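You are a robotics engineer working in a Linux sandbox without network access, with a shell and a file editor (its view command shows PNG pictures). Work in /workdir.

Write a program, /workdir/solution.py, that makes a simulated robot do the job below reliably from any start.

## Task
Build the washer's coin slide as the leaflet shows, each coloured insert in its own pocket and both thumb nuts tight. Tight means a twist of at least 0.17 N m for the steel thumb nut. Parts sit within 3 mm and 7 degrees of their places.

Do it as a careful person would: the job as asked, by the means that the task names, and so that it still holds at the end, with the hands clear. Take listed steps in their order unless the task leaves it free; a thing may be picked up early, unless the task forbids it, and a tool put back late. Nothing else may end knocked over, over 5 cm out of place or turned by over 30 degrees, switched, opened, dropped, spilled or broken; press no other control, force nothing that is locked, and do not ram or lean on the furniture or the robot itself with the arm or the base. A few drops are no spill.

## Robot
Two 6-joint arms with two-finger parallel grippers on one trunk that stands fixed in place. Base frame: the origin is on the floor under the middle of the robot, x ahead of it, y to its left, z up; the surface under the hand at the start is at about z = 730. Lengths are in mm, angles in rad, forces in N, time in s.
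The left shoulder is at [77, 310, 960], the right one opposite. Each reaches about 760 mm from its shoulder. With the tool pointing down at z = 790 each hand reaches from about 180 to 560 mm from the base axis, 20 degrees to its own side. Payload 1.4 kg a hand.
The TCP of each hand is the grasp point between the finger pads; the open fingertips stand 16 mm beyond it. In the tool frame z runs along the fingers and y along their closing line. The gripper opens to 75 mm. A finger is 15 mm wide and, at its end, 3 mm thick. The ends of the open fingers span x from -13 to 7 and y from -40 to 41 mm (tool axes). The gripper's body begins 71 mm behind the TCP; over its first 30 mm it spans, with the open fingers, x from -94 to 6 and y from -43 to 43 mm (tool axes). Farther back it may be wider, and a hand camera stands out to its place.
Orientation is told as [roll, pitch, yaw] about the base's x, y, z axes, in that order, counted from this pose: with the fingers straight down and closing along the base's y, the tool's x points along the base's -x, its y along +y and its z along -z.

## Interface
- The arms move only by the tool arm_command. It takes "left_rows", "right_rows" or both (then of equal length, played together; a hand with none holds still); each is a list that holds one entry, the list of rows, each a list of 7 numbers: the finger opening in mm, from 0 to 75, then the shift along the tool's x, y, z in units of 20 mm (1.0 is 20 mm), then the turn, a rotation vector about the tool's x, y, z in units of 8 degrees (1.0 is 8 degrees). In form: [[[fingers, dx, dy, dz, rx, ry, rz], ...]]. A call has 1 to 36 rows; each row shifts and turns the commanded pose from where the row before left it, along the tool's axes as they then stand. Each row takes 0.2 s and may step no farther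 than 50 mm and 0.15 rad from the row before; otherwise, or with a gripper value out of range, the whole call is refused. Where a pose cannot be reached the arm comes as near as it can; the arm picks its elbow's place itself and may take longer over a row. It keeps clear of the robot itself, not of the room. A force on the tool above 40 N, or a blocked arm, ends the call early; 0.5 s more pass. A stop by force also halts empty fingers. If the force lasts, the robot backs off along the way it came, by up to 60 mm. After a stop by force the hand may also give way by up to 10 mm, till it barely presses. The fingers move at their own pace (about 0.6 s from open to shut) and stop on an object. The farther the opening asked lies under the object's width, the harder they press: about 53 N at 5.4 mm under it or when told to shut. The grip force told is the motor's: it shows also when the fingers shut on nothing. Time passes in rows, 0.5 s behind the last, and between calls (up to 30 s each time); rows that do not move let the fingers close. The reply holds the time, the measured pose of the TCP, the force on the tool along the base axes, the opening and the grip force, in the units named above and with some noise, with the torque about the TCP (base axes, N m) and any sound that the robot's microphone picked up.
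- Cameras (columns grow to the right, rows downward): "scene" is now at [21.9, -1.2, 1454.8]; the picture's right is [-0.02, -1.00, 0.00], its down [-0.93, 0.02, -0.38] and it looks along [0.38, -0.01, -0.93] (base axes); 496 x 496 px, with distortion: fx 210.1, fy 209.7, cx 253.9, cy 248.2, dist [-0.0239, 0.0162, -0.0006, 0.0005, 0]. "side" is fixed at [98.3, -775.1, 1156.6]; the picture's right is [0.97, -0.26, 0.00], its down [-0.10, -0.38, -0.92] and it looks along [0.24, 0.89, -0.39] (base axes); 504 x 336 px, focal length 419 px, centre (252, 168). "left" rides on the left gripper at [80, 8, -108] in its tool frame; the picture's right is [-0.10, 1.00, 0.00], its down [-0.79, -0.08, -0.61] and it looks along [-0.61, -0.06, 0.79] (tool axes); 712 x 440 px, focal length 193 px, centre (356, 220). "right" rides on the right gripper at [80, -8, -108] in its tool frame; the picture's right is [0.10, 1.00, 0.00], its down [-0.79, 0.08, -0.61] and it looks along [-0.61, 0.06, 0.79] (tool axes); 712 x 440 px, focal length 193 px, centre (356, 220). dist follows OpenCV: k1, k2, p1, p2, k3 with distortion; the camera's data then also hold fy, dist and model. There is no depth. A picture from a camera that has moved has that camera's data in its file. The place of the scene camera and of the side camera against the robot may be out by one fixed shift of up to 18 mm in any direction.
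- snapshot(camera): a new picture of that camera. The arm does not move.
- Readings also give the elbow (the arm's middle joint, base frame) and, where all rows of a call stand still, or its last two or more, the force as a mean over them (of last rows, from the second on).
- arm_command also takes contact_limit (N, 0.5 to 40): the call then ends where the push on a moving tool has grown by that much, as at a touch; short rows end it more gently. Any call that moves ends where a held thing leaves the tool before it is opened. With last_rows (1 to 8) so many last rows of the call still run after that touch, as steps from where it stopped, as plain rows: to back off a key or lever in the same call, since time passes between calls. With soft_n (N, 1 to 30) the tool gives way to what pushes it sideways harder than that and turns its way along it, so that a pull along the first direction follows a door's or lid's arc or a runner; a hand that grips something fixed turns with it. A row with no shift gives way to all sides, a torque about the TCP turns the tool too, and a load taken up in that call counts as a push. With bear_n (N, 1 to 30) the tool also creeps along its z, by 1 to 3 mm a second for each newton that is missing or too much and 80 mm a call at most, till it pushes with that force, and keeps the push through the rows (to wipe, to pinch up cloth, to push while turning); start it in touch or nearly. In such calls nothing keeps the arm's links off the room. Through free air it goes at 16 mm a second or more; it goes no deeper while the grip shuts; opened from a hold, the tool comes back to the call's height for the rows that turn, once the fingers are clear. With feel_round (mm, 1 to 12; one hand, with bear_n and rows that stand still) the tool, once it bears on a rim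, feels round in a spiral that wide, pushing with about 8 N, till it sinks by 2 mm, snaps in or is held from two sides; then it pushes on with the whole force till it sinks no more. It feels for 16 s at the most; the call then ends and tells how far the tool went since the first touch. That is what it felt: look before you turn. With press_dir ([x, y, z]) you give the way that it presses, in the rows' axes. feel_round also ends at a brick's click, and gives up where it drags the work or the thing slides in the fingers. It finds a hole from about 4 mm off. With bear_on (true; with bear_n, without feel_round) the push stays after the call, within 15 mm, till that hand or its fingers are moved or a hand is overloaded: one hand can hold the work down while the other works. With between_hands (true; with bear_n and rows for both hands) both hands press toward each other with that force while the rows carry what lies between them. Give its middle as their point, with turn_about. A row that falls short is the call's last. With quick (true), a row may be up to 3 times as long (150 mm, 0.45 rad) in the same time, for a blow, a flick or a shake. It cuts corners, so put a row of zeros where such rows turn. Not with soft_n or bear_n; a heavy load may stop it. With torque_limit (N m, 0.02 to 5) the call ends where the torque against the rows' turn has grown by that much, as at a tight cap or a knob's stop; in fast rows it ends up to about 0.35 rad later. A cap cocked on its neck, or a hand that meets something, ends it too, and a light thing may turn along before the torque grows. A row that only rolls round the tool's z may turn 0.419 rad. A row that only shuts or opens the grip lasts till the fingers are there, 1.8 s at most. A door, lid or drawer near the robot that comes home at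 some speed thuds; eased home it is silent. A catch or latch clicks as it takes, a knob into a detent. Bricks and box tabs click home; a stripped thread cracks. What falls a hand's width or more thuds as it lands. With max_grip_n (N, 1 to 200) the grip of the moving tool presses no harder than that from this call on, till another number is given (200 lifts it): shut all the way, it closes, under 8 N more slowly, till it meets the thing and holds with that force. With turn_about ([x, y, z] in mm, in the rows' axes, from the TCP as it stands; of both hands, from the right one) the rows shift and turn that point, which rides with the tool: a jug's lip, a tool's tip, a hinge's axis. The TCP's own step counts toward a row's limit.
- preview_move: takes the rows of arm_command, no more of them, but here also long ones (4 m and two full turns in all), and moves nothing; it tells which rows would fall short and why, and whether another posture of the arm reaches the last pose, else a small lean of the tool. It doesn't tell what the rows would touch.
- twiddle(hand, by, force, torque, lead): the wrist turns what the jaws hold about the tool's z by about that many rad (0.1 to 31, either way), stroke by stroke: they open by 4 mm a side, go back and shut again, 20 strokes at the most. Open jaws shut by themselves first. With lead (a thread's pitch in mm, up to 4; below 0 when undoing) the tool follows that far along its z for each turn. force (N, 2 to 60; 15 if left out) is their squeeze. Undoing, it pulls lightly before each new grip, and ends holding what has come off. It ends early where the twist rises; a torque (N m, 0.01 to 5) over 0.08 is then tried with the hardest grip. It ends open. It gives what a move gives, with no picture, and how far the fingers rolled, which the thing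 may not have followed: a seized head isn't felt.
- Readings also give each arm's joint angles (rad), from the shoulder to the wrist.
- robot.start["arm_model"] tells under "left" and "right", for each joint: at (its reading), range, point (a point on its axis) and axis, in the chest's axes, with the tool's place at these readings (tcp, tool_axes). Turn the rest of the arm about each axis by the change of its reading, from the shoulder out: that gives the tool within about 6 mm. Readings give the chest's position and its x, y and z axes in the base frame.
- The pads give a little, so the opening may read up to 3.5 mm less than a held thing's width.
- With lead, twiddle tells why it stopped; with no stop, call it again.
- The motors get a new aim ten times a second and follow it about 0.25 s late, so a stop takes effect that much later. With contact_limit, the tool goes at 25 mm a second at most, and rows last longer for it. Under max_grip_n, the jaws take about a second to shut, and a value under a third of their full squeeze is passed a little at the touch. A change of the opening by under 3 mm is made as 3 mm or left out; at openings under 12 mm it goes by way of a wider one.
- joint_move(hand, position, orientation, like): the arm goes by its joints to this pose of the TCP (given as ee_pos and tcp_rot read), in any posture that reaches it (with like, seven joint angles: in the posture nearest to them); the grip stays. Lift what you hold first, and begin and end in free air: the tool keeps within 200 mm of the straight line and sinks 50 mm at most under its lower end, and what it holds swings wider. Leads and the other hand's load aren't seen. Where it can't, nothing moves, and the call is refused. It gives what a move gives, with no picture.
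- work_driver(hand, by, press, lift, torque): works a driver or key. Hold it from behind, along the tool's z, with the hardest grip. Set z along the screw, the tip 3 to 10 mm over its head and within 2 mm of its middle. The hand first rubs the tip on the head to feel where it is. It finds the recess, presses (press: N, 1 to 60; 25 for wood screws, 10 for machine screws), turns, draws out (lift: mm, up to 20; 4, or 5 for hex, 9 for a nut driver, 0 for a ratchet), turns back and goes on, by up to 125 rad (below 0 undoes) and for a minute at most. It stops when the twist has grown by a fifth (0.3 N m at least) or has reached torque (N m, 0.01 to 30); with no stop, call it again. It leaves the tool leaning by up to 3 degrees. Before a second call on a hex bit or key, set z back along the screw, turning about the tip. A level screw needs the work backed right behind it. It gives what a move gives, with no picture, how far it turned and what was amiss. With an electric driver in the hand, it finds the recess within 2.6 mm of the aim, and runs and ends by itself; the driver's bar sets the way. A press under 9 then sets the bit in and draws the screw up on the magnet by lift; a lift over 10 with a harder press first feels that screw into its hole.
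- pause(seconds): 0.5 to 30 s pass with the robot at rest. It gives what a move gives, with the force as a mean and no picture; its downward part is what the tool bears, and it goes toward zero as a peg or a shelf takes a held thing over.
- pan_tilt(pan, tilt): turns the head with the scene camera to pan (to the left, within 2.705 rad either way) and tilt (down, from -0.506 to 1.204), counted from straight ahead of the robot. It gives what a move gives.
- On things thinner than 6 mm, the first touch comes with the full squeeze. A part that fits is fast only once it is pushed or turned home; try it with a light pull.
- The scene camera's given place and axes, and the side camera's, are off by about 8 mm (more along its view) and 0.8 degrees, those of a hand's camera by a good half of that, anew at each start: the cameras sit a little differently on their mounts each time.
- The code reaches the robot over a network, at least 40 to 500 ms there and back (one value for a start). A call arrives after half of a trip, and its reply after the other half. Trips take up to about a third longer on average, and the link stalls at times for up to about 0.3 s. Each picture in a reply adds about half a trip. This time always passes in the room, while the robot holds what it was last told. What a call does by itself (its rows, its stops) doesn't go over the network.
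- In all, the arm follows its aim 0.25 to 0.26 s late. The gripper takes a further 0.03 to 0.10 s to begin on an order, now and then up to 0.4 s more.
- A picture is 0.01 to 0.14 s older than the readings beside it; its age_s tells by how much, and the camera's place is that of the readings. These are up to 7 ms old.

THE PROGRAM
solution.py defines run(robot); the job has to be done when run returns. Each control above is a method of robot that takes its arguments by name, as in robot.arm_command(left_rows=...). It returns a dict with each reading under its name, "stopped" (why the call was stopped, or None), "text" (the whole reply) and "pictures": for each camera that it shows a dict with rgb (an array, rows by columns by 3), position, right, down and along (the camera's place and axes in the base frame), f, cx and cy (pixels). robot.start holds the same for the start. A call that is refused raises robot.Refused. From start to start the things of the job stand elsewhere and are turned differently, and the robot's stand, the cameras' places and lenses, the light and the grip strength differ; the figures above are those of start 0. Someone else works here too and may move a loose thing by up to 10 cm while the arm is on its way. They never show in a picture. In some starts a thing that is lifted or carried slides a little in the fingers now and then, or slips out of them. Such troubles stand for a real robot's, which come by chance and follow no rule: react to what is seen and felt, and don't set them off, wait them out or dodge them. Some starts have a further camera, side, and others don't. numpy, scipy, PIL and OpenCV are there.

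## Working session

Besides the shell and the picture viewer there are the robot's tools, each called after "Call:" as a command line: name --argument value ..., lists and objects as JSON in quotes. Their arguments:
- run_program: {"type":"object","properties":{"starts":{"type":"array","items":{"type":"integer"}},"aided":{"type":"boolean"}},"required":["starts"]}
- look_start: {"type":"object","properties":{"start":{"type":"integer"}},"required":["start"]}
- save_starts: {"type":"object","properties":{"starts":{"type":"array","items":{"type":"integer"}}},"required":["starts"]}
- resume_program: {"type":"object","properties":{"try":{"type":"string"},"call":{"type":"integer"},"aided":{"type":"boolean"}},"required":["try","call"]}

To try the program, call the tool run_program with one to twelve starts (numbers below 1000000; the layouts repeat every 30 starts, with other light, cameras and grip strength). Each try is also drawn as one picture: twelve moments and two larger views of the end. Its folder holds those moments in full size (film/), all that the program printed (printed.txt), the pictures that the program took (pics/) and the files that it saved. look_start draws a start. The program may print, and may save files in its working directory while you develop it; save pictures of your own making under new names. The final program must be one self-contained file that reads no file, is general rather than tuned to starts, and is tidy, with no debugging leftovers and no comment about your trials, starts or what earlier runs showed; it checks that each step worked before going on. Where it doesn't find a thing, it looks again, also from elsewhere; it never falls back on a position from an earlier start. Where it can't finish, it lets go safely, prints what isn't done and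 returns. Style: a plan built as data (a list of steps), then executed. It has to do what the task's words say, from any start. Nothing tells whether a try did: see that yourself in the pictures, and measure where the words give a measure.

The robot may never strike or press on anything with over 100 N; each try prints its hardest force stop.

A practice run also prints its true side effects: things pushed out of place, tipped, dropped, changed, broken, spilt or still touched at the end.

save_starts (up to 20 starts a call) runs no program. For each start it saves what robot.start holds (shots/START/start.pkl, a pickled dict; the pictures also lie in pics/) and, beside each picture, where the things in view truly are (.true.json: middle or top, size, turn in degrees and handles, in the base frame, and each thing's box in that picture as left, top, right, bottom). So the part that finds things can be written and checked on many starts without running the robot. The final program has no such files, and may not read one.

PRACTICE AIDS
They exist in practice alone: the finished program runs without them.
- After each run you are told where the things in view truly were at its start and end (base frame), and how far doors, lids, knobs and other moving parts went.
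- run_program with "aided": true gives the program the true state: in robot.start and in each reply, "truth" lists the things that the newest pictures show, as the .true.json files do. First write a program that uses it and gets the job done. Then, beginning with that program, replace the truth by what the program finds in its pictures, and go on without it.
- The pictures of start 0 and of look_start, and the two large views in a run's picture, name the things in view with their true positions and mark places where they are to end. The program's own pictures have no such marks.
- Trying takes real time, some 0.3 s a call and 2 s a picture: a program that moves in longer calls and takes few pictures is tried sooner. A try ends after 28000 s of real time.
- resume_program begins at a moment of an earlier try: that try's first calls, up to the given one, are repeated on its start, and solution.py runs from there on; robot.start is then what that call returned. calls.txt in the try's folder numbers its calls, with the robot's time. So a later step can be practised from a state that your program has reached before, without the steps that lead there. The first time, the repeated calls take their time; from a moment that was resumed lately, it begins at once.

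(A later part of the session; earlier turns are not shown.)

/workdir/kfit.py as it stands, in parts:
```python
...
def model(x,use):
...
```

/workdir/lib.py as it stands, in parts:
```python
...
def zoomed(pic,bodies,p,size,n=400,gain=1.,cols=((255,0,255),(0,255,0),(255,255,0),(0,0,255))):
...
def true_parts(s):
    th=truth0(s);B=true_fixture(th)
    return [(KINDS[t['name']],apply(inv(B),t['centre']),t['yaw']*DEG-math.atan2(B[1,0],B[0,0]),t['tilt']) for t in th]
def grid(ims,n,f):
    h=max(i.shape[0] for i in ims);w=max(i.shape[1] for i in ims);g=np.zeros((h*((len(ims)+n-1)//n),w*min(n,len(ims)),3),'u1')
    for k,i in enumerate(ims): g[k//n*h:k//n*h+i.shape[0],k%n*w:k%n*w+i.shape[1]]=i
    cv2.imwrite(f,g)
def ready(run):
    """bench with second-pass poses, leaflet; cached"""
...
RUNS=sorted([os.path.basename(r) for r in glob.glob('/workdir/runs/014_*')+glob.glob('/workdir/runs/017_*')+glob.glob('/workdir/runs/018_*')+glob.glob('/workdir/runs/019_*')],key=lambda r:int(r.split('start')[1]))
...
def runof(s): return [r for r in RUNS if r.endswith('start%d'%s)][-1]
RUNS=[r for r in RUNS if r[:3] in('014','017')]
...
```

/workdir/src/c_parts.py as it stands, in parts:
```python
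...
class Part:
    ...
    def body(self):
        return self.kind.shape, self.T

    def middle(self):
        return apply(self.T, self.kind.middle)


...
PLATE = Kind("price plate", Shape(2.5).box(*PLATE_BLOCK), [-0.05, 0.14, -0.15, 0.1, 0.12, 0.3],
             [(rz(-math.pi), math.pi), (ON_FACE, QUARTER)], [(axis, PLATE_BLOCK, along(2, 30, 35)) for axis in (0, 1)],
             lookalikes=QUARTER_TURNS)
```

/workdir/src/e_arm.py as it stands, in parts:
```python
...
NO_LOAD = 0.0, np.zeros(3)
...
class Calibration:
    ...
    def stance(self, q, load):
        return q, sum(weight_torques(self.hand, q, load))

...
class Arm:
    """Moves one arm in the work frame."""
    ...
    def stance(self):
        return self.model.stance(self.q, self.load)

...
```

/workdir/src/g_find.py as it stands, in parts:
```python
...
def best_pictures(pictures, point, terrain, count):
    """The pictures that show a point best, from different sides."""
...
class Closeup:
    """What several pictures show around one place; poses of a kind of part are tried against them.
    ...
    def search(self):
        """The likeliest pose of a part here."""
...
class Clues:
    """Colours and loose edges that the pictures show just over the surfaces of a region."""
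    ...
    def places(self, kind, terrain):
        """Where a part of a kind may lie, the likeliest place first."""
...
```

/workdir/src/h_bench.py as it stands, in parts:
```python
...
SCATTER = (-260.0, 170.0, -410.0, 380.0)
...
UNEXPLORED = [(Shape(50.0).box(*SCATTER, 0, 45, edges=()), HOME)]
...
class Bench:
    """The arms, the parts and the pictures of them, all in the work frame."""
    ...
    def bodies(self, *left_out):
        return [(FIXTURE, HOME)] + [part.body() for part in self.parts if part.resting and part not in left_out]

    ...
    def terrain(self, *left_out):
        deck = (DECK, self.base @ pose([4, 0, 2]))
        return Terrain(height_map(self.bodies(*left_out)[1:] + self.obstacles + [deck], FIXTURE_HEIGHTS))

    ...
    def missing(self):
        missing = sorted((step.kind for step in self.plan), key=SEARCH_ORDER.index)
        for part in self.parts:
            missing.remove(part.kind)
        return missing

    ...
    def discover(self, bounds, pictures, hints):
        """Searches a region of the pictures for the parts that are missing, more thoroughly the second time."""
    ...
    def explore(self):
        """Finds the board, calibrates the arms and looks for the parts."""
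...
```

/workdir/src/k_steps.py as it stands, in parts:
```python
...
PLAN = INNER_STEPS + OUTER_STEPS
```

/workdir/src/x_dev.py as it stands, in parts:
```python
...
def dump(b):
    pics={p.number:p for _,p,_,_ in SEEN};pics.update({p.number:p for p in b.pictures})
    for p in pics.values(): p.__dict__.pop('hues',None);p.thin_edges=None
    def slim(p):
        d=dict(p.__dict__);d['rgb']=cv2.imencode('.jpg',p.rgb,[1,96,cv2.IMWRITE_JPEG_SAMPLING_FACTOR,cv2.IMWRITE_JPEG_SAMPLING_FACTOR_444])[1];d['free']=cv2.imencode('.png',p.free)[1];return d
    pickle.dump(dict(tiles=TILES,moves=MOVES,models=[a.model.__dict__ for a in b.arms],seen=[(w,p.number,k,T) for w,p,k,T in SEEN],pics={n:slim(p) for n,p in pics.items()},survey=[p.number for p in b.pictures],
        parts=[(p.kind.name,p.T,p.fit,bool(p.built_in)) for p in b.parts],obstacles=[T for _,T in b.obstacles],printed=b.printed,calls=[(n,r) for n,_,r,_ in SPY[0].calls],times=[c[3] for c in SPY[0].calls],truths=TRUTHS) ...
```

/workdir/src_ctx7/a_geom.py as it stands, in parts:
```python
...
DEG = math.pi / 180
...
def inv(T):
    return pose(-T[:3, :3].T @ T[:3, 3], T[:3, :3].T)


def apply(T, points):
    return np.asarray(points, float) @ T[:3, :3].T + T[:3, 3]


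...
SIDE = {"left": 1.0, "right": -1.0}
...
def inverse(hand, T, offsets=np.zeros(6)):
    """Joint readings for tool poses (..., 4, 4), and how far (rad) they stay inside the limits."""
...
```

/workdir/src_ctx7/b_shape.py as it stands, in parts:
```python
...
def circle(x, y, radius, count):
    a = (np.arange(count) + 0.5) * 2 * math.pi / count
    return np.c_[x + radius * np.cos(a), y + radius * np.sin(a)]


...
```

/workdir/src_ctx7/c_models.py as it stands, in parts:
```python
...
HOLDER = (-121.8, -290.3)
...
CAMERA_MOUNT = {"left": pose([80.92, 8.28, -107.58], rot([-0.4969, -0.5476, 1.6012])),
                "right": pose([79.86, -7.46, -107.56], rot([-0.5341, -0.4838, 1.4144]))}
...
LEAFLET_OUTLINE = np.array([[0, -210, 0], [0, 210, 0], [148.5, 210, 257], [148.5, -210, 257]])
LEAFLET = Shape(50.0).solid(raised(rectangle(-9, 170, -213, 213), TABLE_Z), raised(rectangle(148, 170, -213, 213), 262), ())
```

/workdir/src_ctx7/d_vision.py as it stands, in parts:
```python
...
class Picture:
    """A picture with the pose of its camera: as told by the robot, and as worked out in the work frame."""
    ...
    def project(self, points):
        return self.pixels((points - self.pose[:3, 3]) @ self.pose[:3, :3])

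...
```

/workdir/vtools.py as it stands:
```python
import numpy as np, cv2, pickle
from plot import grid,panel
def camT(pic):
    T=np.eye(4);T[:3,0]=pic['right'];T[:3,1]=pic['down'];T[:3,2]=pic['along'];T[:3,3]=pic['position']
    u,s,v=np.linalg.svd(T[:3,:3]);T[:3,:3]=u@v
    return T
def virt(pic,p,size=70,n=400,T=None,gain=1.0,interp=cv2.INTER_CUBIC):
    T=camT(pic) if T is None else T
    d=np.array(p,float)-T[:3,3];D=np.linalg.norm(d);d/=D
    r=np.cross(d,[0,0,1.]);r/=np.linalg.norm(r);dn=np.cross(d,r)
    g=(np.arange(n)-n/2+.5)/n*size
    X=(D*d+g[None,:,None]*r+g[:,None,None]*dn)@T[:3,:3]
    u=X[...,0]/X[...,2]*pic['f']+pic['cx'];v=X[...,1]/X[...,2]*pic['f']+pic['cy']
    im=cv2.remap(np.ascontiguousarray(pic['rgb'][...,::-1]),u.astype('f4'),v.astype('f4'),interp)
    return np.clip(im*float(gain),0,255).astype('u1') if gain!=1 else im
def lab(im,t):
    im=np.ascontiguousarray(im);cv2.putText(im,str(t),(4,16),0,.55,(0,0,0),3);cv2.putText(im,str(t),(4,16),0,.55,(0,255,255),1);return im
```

```bash
cd /workdir && awk '$1>=1040 && $1<=1075 || $1>=1120 && $1<=1143 || $1>=1208' runs/023_start31/notes.txt | grep -v "LADDER\|back" | cut -c1-120; echo; awk '$1>=630 && $1<=659 || $1>=775 && $1<=798 || $1>=824' runs/023_start35/notes.txt | grep -v "LADDER\|back" | cut -c1-120; sed -n 1055,1075p runs/023_start31/calls.txt | cut -c1-200; grep -c . runs/023_start31/calls.txt; grep -i "crack\|click\|thud\|sound" runs/023*/calls.txt | head
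```

```text
1040 stroke True 7.70 24.00 -0.01 [-0.0 0.4 0.8|-0.0 0.6 1.4]
1042 stroke True 10.60 24.00 -0.03 [0.3 2.1 -0.3|0.1 0.6 1.6]
1044 nut 0.55 [0.13 -0.24 2.24] #483(0.66)
1045 stroke True 12.20 24.40 -0.11 [0.0 0.8 -1.1|0.1 0.2 1.7]
1047 stroke True 8.70 24.00 -0.06 [-0.4 -0.7 -0.0|-0.4 0.4 1.4]
1049 stroke True 8.90 24.00 -0.08 [0.0 1.5 0.6|0.0 0.3 1.4]
1051 nut 0.49 [0.19 -0.19 0.98] #484(0.65)
1052 stroke True 12.00 24.40 -0.02 [-0.0 0.7 -0.8|-0.0 0.7 1.4]
1055 stroke True 52.20 23.60 0.01 [0.1 -0.3 -0.1|-0.2 0.2 0.7]
1058 stroke True 52.10 23.20 0.10 [0.1 0.1 1.8|-0.1 -0.0 0.6]
1060 nut 0.45 [0.22 -0.34 -0.08] #485(0.63)
1061 stroke False 52.20 23.80 -0.29 [-0.2 0.4 0.6|-0.1 0.0 -87.6]
1065 nut 0.51 [0.02 -0.09 -0.22] #486(0.65)
1068 stroke True 52.50 23.60 0.23 [-0.8 -0.4 -0.4|0.3 0.2 -0.8]
1069 stroke True 51.70 23.60 0.09 [-0.2 -0.7 0.0|0.2 0.1 -0.4]
1070 stroke True 52.40 23.20 0.30 [-0.4 -0.1 -0.0|0.2 0.1 -1.5]
1071 stroke True 52.30 23.20 0.32 [0.1 0.0 0.2|0.4 0.3 -1.5]
1075 TIME 4163 397
1075 MOVE thumb nut left [-221 -37 11] True True 0.52 24.60 [-0.00 0.00 -1.00] [-0.00 -0.00 -1.00]
1120 stroke True 10.90 23.80 -0.11 [0.3 -0.6 -0.0|0.7 -0.2 1.1]
1122 stroke True 10.40 24.00 -0.06 [0.1 -1.0 0.9|0.5 0.2 1.1]
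1124 nut 0.44 [-0.01 -0.10 1.41] #499(0.58)
1125 stroke True 10.30 24.00 -0.10 [0.4 0.5 -0.3|0.7 0.0 1.0]
1127 stroke True 10.20 23.80 -0.07 [0.7 0.5 0.3|0.4 -0.1 1.3]
1130 stroke True 51.80 23.20 0.03 [-0.3 -0.7 0.8|0.6 0.0 -0.4]
1132 nut 0.44 [-0.03 -0.03 -0.25] #500(0.57)
1133 stroke False 52.60 23.20 -0.42 [-1.2 -0.5 -0.1|-0.4 -0.4 -163.0]
1137 nut 0.52 [0.03 -0.08 -0.26] #501(0.60)
1139 stroke True 52.90 23.80 0.37 [-0.4 0.2 -0.5|0.3 0.3 -1.1]
1143 TIME 5318 404
1143 MOVE price plate left [-122 -290 21] True True 1.28 5.00 [-0.61 0.00 -0.79] [-0.61 -0.00 -0.79]
1208   track 0.49 0.49 [-0.9 -0.8 0.1|0.2 -0.0 -0.1]
1208 refit chute cover 0.49 [-0.84 -0.73 0.06] #522(0.77) #523(0.72) #524(0.69) T[1 -0 -0.1] tilt0
1208   track 0.46 0.56 [-0.9 0.1 0.3|-0.1 -0.7 0.0]
1208 refit price plate 0.46 [-0.61 0.02 -0.09] #522(0.77) #523(0.72) #524(0.69) T[1 -1 -0.2] tilt0
1208   track 0.49 0.49 [0.5 -0.7 -0.7|0.9 0.9 -0.4]
1208 refit thumb nut 0.49 [0.39 -0.68 -0.56] #522(0.77) #523(0.72) #524(0.69)
1208   track 0.47 0.48 [-0.0 -0.1 -0.5|1.1 0.3 0.1]
1208 refit thumb nut 0.47 [-0.07 -0.10 -0.49] #522(0.77) #523(0.72) #524(0.69)
1208 STROKES left 130.00 [-0.43 0.00 -0.90]
1211 nut 0.48 [0.05 -0.16 -0.32] #525(0.60)
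1214 stroke True 52.00 23.80 0.35 [-0.3 0.4 -0.3|0.2 0.1 -1.3]
1215 stroke True 51.20 23.80 0.33 [-0.1 -0.4 0.2|-0.1 0.1 -1.6]
1216 stroke True 51.70 23.60 0.22 [-1.6 -1.2 -0.3|-0.0 0.1 -0.6]
1217 stroke True 52.30 23.20 0.29 [-1.6 -1.6 0.2|0.2 0.2 -1.9]
1218 stroke True 51.90 23.60 0.47 [-1.1 -0.6 0.4|0.4 -0.1 -2.0]
1219 stroke True 52.20 23.20 0.31 [-0.2 -0.0 -0.3|-0.4 0.2 -0.4]
1220 stroke True 51.50 23.60 0.38 [-1.1 0.3 0.3|-0.1 0.3 -1.2]

631 nut 0.42 [0.17 -0.41 1.67] #237(0.52)
632 stroke True 11.80 24.30 -0.05 [0.3 0.5 -0.5|-0.3 0.1 1.7]
634 stroke True 10.90 24.30 -0.05 [-0.2 1.0 0.6|-0.4 0.1 1.6]
636 stroke True 11.60 24.30 -0.07 [-0.2 1.1 -0.3|-0.4 0.1 1.6]
638 nut 0.41 [0.17 -0.40 0.86] #238(0.52)
639 stroke True 59.10 23.80 -0.03 [-0.6 1.6 -0.1|-0.2 0.1 1.4]
641 stroke True 59.60 23.80 0.03 [0.4 -0.3 1.3|-0.6 -0.1 1.6]
643 stroke True 59.50 23.70 -0.05 [0.1 0.3 0.4|-0.5 0.0 1.6]
645 nut 0.40 [0.15 -0.38 0.13] #239(0.52)
648 stroke False 59.00 23.50 -0.28 [-2.7 -1.5 0.5|-1.6 -1.0 -80.5]
652 nut 0.41 [0.15 -0.38 0.06] #240(0.53)
655 stroke True 58.50 23.40 0.33 [-0.3 -0.3 -0.3|0.1 0.2 -0.9]
659 TIME 2620 88
776 stroke True 9.90 24.00 -0.07 [-0.2 0.9 -0.6|0.5 0.5 1.4]
779 stroke True 59.10 23.80 0.02 [0.6 1.3 0.9|0.6 0.2 0.8]
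781 nut 0.44 [0.10 -0.11 0.23] #282(0.57)
783 stroke True 59.10 23.40 0.04 [-0.7 -1.0 0.1|0.6 0.4 0.5]
785 stroke False 59.10 23.40 -0.34 [-2.3 0.0 0.5|0.1 0.2 -79.5]
789 nut 0.47 [0.16 -0.16 -0.32] #283(0.57)
793 stroke True 58.80 23.50 0.26 [-0.5 -0.2 -0.6|0.0 0.4 -1.4]
794 stroke True 59.10 23.50 0.36 [-0.3 -0.5 0.4|0.4 0.3 -1.9]
798 TIME 3904 110
798 MOVE price plate left [-122 -290 21] True True 1.42 5.00 [-0.71 0.00 -0.71] [-0.71 -0.00 -0.71]
824   track 0.41 0.41 [0.2 0.4 -0.3|-0.3 -0.1 0.0]
824 refit chute cover 0.41 [0.22 0.41 -0.27] #293(0.63) #294(0.72) #295(0.71) T[2 -1 -0.2] tilt0
824   track 0.52 0.52 [0.6 -0.6 -0.0|0.4 -1.7 -0.2]
824 refit price plate 0.52 [0.16 -0.53 -0.03] #293(0.63) #294(0.72) #295(0.71) T[2 -1 -0.5] tilt0
824   track 0.42 0.43 [0.8 -0.4 -1.1|1.2 0.5 -0.5]
824 refit thumb nut 0.42 [0.68 -0.21 -0.94] #293(0.63) #294(0.72) #295(0.71)
824   track 0.44 0.48 [0.0 -0.5 -1.2|0.0 -0.8 -1.9]
824 refit thumb nut 0.44 [0.15 -0.17 -0.77] #293(0.63) #294(0.72) #295(0.71)
824 STROKES left 130.00 [-0.43 0.00 -0.90]
827 nut 0.47 [-0.01 -0.13 -0.40] #296(0.58)
831 stroke True 59.10 23.40 0.32 [-0.5 -0.7 -0.4|0.2 0.0 -1.5]
832 stroke True 58.80 23.40 0.37 [0.2 0.0 0.3|0.6 0.2 -1.6]
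833 stroke True 59.10 23.50 0.50 [-0.1 0.2 0.1|0.7 0.0 -2.2]
834 stroke True 58.80 23.80 0.43 [-0.7 -0.8 0.1|0.2 0.2 -1.8]
835 stroke True 59.00 23.40 0.28 [-2.3 -0.1 -0.3|-0.3 0.4 -0.6]
836 stroke True 58.70 23.80 0.52 [-1.3 -0.2 -0.2|-0.0 0.3 -2.2]
837 stroke True 59.10 23.40 0.63 [0.6 -0.0 1.0|-0.2 -0.3 -2.9]
1055 2374.2 s arm_command
1056 2380.7 s arm_command
1057 2391.9 s arm_command
1058 2394.9 s arm_command
1059 2401.5 s arm_command
1060 2401.6 s snapshot
1061 2407.4 s arm_command
1062 2408.6 s arm_command
1063 2409.4 s joint_move
1064 2412.8 s arm_command
1065 2412.9 s snapshot
1066 2415.8 s arm_command
1067 2417.0 s arm_command
1068 2419.2 s arm_command
1069 2421.6 s arm_command
1070 2424.4 s arm_command
1071 2427.4 s arm_command
1072 2428.8 s arm_command
1073 2432.2 s arm_command
1074 2433.2 s arm_command
1075 2435.1 s arm_command
1224
```

```bash
cd /workdir && export OMP_NUM_THREADS=1 OPENBLAS_NUM_THREADS=1 && df -h /workdir | tail -1; ls runs/023_start31/pics | head -12; cat runs/023_start31/pics/$(ls runs/023_start31/pics | grep left.json | sed -n 2p); cat > replay.py <<'E'
from lib import *
def raw(run):
    out=[]
    for f in sorted(glob.glob(f'runs/{run}/pics/*.png'),key=lambda f:int(os.path.basename(f).split('_')[0])):
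        n,c=os.path.basename(f)[:-4].split('_');out.append((int(n),c,f))
    return out
def data(f):
    d=json.load(open(f[:-4]+'.json'));d['rgb']=cv2.imread(f)[...,::-1];return d
def handpic(b,c,f):
    p=Picture(data(f));a=b.arms[c=='right'];q=inverse(c,p.told@inv(CAMERA_MOUNT[c]))[0]
    p.hand,p.stance,p.opening,p.wood=c,a.model.stance(q,NO_LOAD),75,a.wood;return p
def bench(run):
    R=raw(run);b=Bench.__new__(Bench);b.plan=PLAN;b.parts,b.phantoms,b.pictures,b.obstacles,b.printed,b.arms=[],[],[],UNEXPLORED,[],[]
    for h in SIDE:
        a=Arm.__new__(Arm);a.hand=h;a.load=NO_LOAD;a.held=None;a.failures=[];a.usual_fit=.6;a.wood=np.zeros(3);b.arms.append(a)
    sc=[f for n,c,f in R if c=='scene'][-1];it=iter([x for x in R if x[0]>0 and x[1] in SIDE])
    class Rb:
        start={'pictures':{'scene':data(sc)}}
        def snapshot(s,camera): return s.start
    b.robot=Rb();b.park=lambda a:None;b.tour=lambda a,v:[handpic(b,*next(it)[1:]) for _ in v]
    g=Bench.explore.__globals__;old=g['choose_views'];g['choose_views']=lambda a,t,p,k,count,l:[0]*count
    b.discover=lambda *a:None
    b.explore();g['choose_views']=old;del b.discover,b.park,b.tour,b.robot;return b
if __name__=='__main__':
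    b=bench(sys.argv[1]);print([round(p.fit,2) for p in b.pictures],b.obstacles[0][1][:3,3])
    b.discover(SCATTER,b.pictures,[(PLATE,np.r_[HOLDER,21])]);print([k.name for k in b.missing()]);terr=b.terrain();ims=[]
    for k,c,yaw,tl in true_parts(int(sys.argv[1].split('start')[1])%30):
        ps=[p for p in b.parts if p.kind is k and np.linalg.norm(p.middle()-c)<8]
        if not ps or ps[0].fit<.3:
            t=b.terrain(*ps);P=best_pictures(b.pictures,c,t,6);p=Closeup(k,P,c,16,b.bodies(*ps),t,[]).search()
            pl=Clues(b.pictures,SCATTER,b.bodies(*ps),b.printed,t).places(k,t);d=np.linalg.norm((pl-c)[:,:2],axis=1)
            print(k.name,c,'found',[q.fit for q in ps],'aimed',p.fit,p.edge_fit,p.tint,[(int(k),round(d[k])) for k in np.flatnonzero(d<28)][:3])
            ims+=[zoomed(q,[p.body()],c,70,200) for q in (P*6)[:6]]
    grid(ims,6,'v/a.png')
E
python replay.py 023_start31
```

```text
/dev/vda        252G  3.4G   78G   5% /
000_left.json
000_left.png
000_right.json
000_right.png
000_scene.json
000_scene.png
000_side.json
000_side.png
006_scene.json
006_scene.png
009_left.json
009_left.png
{"position": [501.3, 251.4, 973.0], "right": [0.8868, 0.4604, 0.0381], "down": [0.1969, -0.4512, 0.8705], "along": [0.418, -0.7645, -0.4908], "f": 193.0, "cx": 356.0, "cy": 220.0, "age_s": 0.052}[np.float64(0.65), np.float64(0.63), np.float64(0.66), np.float64(0.74), np.float64(0.61), np.float64(0.57), np.float64(0.6), np.float64(0.56), np.float64(0.53), np.float64(0.57), np.float64(0.51), np.float64(0.65), np.float64(0.71), np.float64(0.71), np.float64(0.74), np.float64(0.67), np.float64(0.66), np.float64(0.79), np.float64(0.68), np.float64(0.71), np.float64(0.75), np.float64(0.57), np.float64(0.52), np.float64(0.76)] [111.86  39.27   0.  ]
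['black insert']
guide roller [ 77.39 224.26   9.  ] found [np.float64(0.2747352720432948)] aimed 0.2798250082804002 0.4612903442507342 [-0.07  0.16 -0.11] [(2, 14)]
guide roller [136.44 278.47  -1.  ] found [np.float64(0.28822850741466227)] aimed 0.28976884976494116 0.3341305316280915 [-0.12  0.23 -0.16] [(0, 4), (2, 20)]
guide roller [102.03 186.98   9.  ] found [] aimed 0.2997573197703867 0.31253253550939397 [-0.14  0.25  0.09] []
guide roller [ 95.38 108.2    9.  ] found [] aimed 0.5397156452954404 0.5577031891263314 [-0.13  0.24  0.06] [(74, 16)]
black insert [100.25 -73.75  13.  ] found [] aimed 0.5043539936408636 0.6250771502477359 [ 0.03  0.02 -1.31] [(24, 17)]
yellow insert [  39.66 -386.7    -6.  ] found [np.float64(0.22993396241050307)] aimed 0.2267898736127555 0.5718124143093452 [-0.11 -0.41  0.2 ] [(0, 8)]
```

View /workdir/v/a.png

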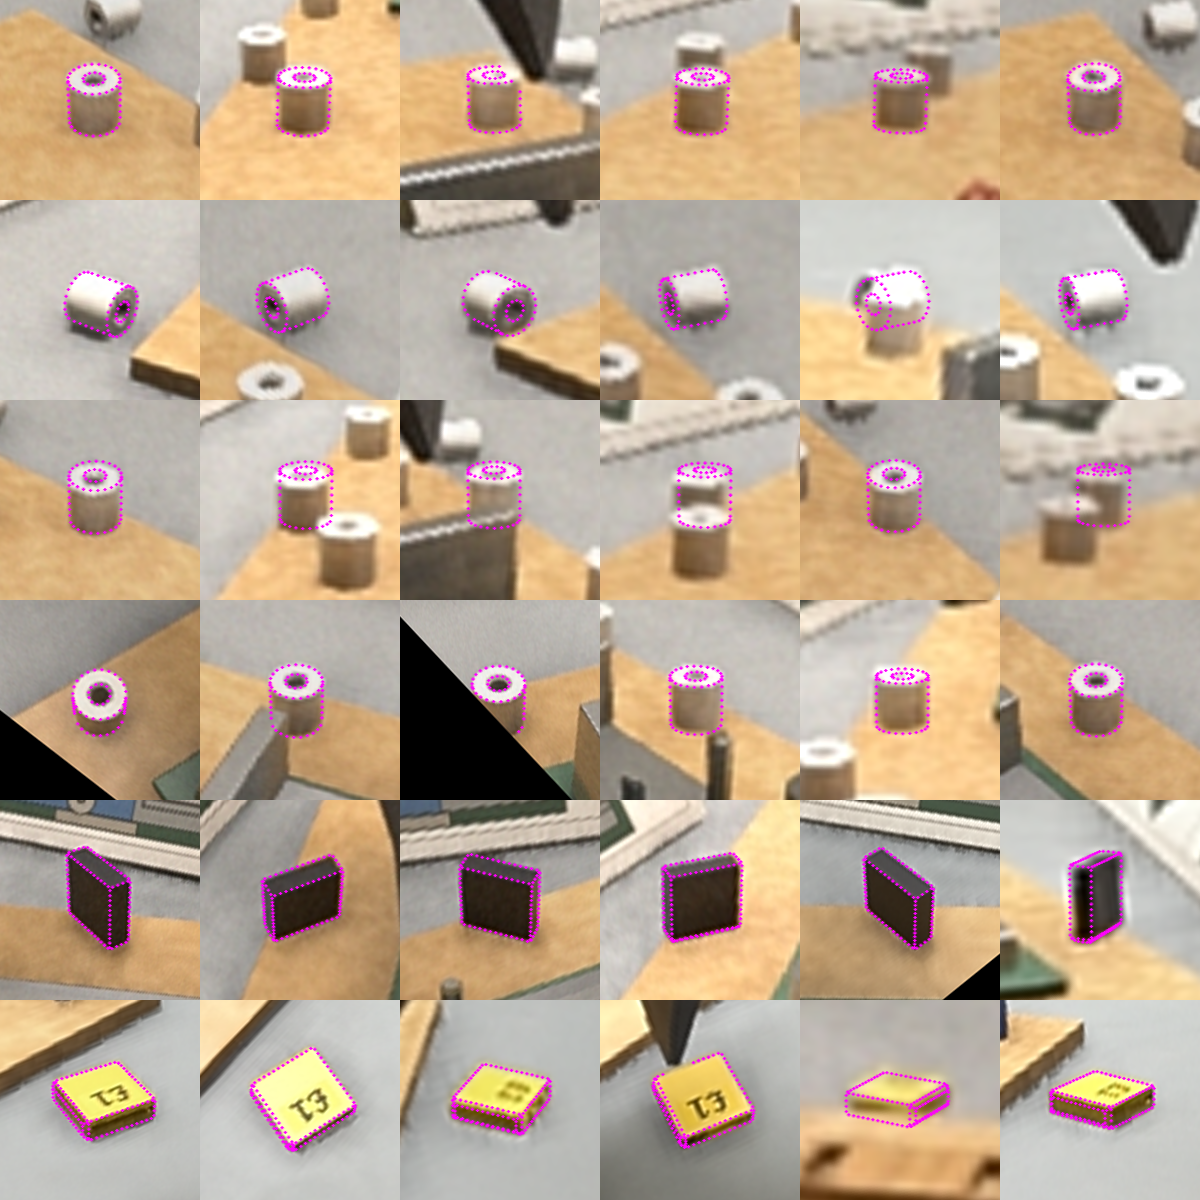

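```bash
cd /workdir && export OMP_NUM_THREADS=1 OPENBLAS_NUM_THREADS=1 && python - <<'E'
from lib import *
for r in RUNS:
    b=ready(r);B=b.arms[0].model.board;L=b.L;print(r,L[:2,3],math.atan2(L[1,0],L[0,0])/DEG, B[:2,3])
E
```

```text
017_start0 [165.67 -32.03] 2.0372405366123076 [475.11  55.52]
014_start1 [180.41  31.34] -13.069429443196732 [507.86 112.68]
017_start2 [161.89  55.7 ] -0.11144281047360301 [455.81  -9.05]
014_start3 [153.6   -6.62] 4.060408667130533 [547.6    3.07]
017_start4 [159.67 -94.84] -6.131357206150417 [557.4   57.71]
014_start5 [167.51  -7.76] -10.4379014033998 [554.72  72.52]
017_start6 [143.43  26.02] 0.6015833259173301 [543.77  16.14]
017_start7 [175.09 -78.67] 0.39369736189810334 [468.89  44.17]
014_start8 [172.63  53.45] -1.6087961897998546 [570.06 111.6 ]
017_start9 [164.8   -0.66] 3.9216999572350586 [410.02 -24.71]
017_start10 [169.31  30.36] -0.29386280945354915 [542.73 110.05]
017_start11 [180.18 -15.34] -5.827537407051447 [517.04  80.03]
017_start12 [144.83 -94.38] -0.5780129931290484 [398.87  88.7 ]
017_start13 [176.9  -14.54] -7.039773513328239 [565.27  -9.06]
017_start14 [172.25 -14.65] 4.309027154850791 [547.23  89.92]
017_start15 [181.84 -22.13] -4.061097489519282 [477.62  89.98]
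```

```bash
cd /workdir && export OMP_NUM_THREADS=1 OPENBLAS_NUM_THREADS=1 && cat >> replay.py <<'E'
def cached(run):
    f=f'runs/{run}/bench.pkl'
    if not os.path.exists(f):
        b=bench(run)
        for p in b.pictures: p.__dict__.pop('hues',None)
        b.plan=None;b.L=b.obstacles[0][1];b.obstacles=None;pickle.dump(b,open(f,'wb'))
    b=pickle.load(open(f,'rb'));b.plan=PLAN;b.obstacles=[(LEAFLET,b.L)];return b
E
cat > t57.py <<'E'
from replay import *
b=cached('023_start31');L=ready(runof(1)).L;ims=[]
for p in b.pictures[::2]:
    im=p.rgb[...,::-1].copy()
    for T,c in ((L,(0,255,0)),(b.L,(0,0,255))):
        pts=np.linspace(LEAFLET_OUTLINE,np.roll(LEAFLET_OUTLINE,-1,0),40).reshape(-1,3)
        for x,y in p.project(apply(T,pts)):
            if abs(x)<2000 and abs(y)<2000: cv2.circle(im,(int(x),int(y)),2,c,-1)
    ims.append(cv2.resize(im,None,fx=.65,fy=.65,interpolation=cv2.INTER_AREA))
grid(ims,3,'v/a.png')
E
python t57.py
```

```text
(no output)
```

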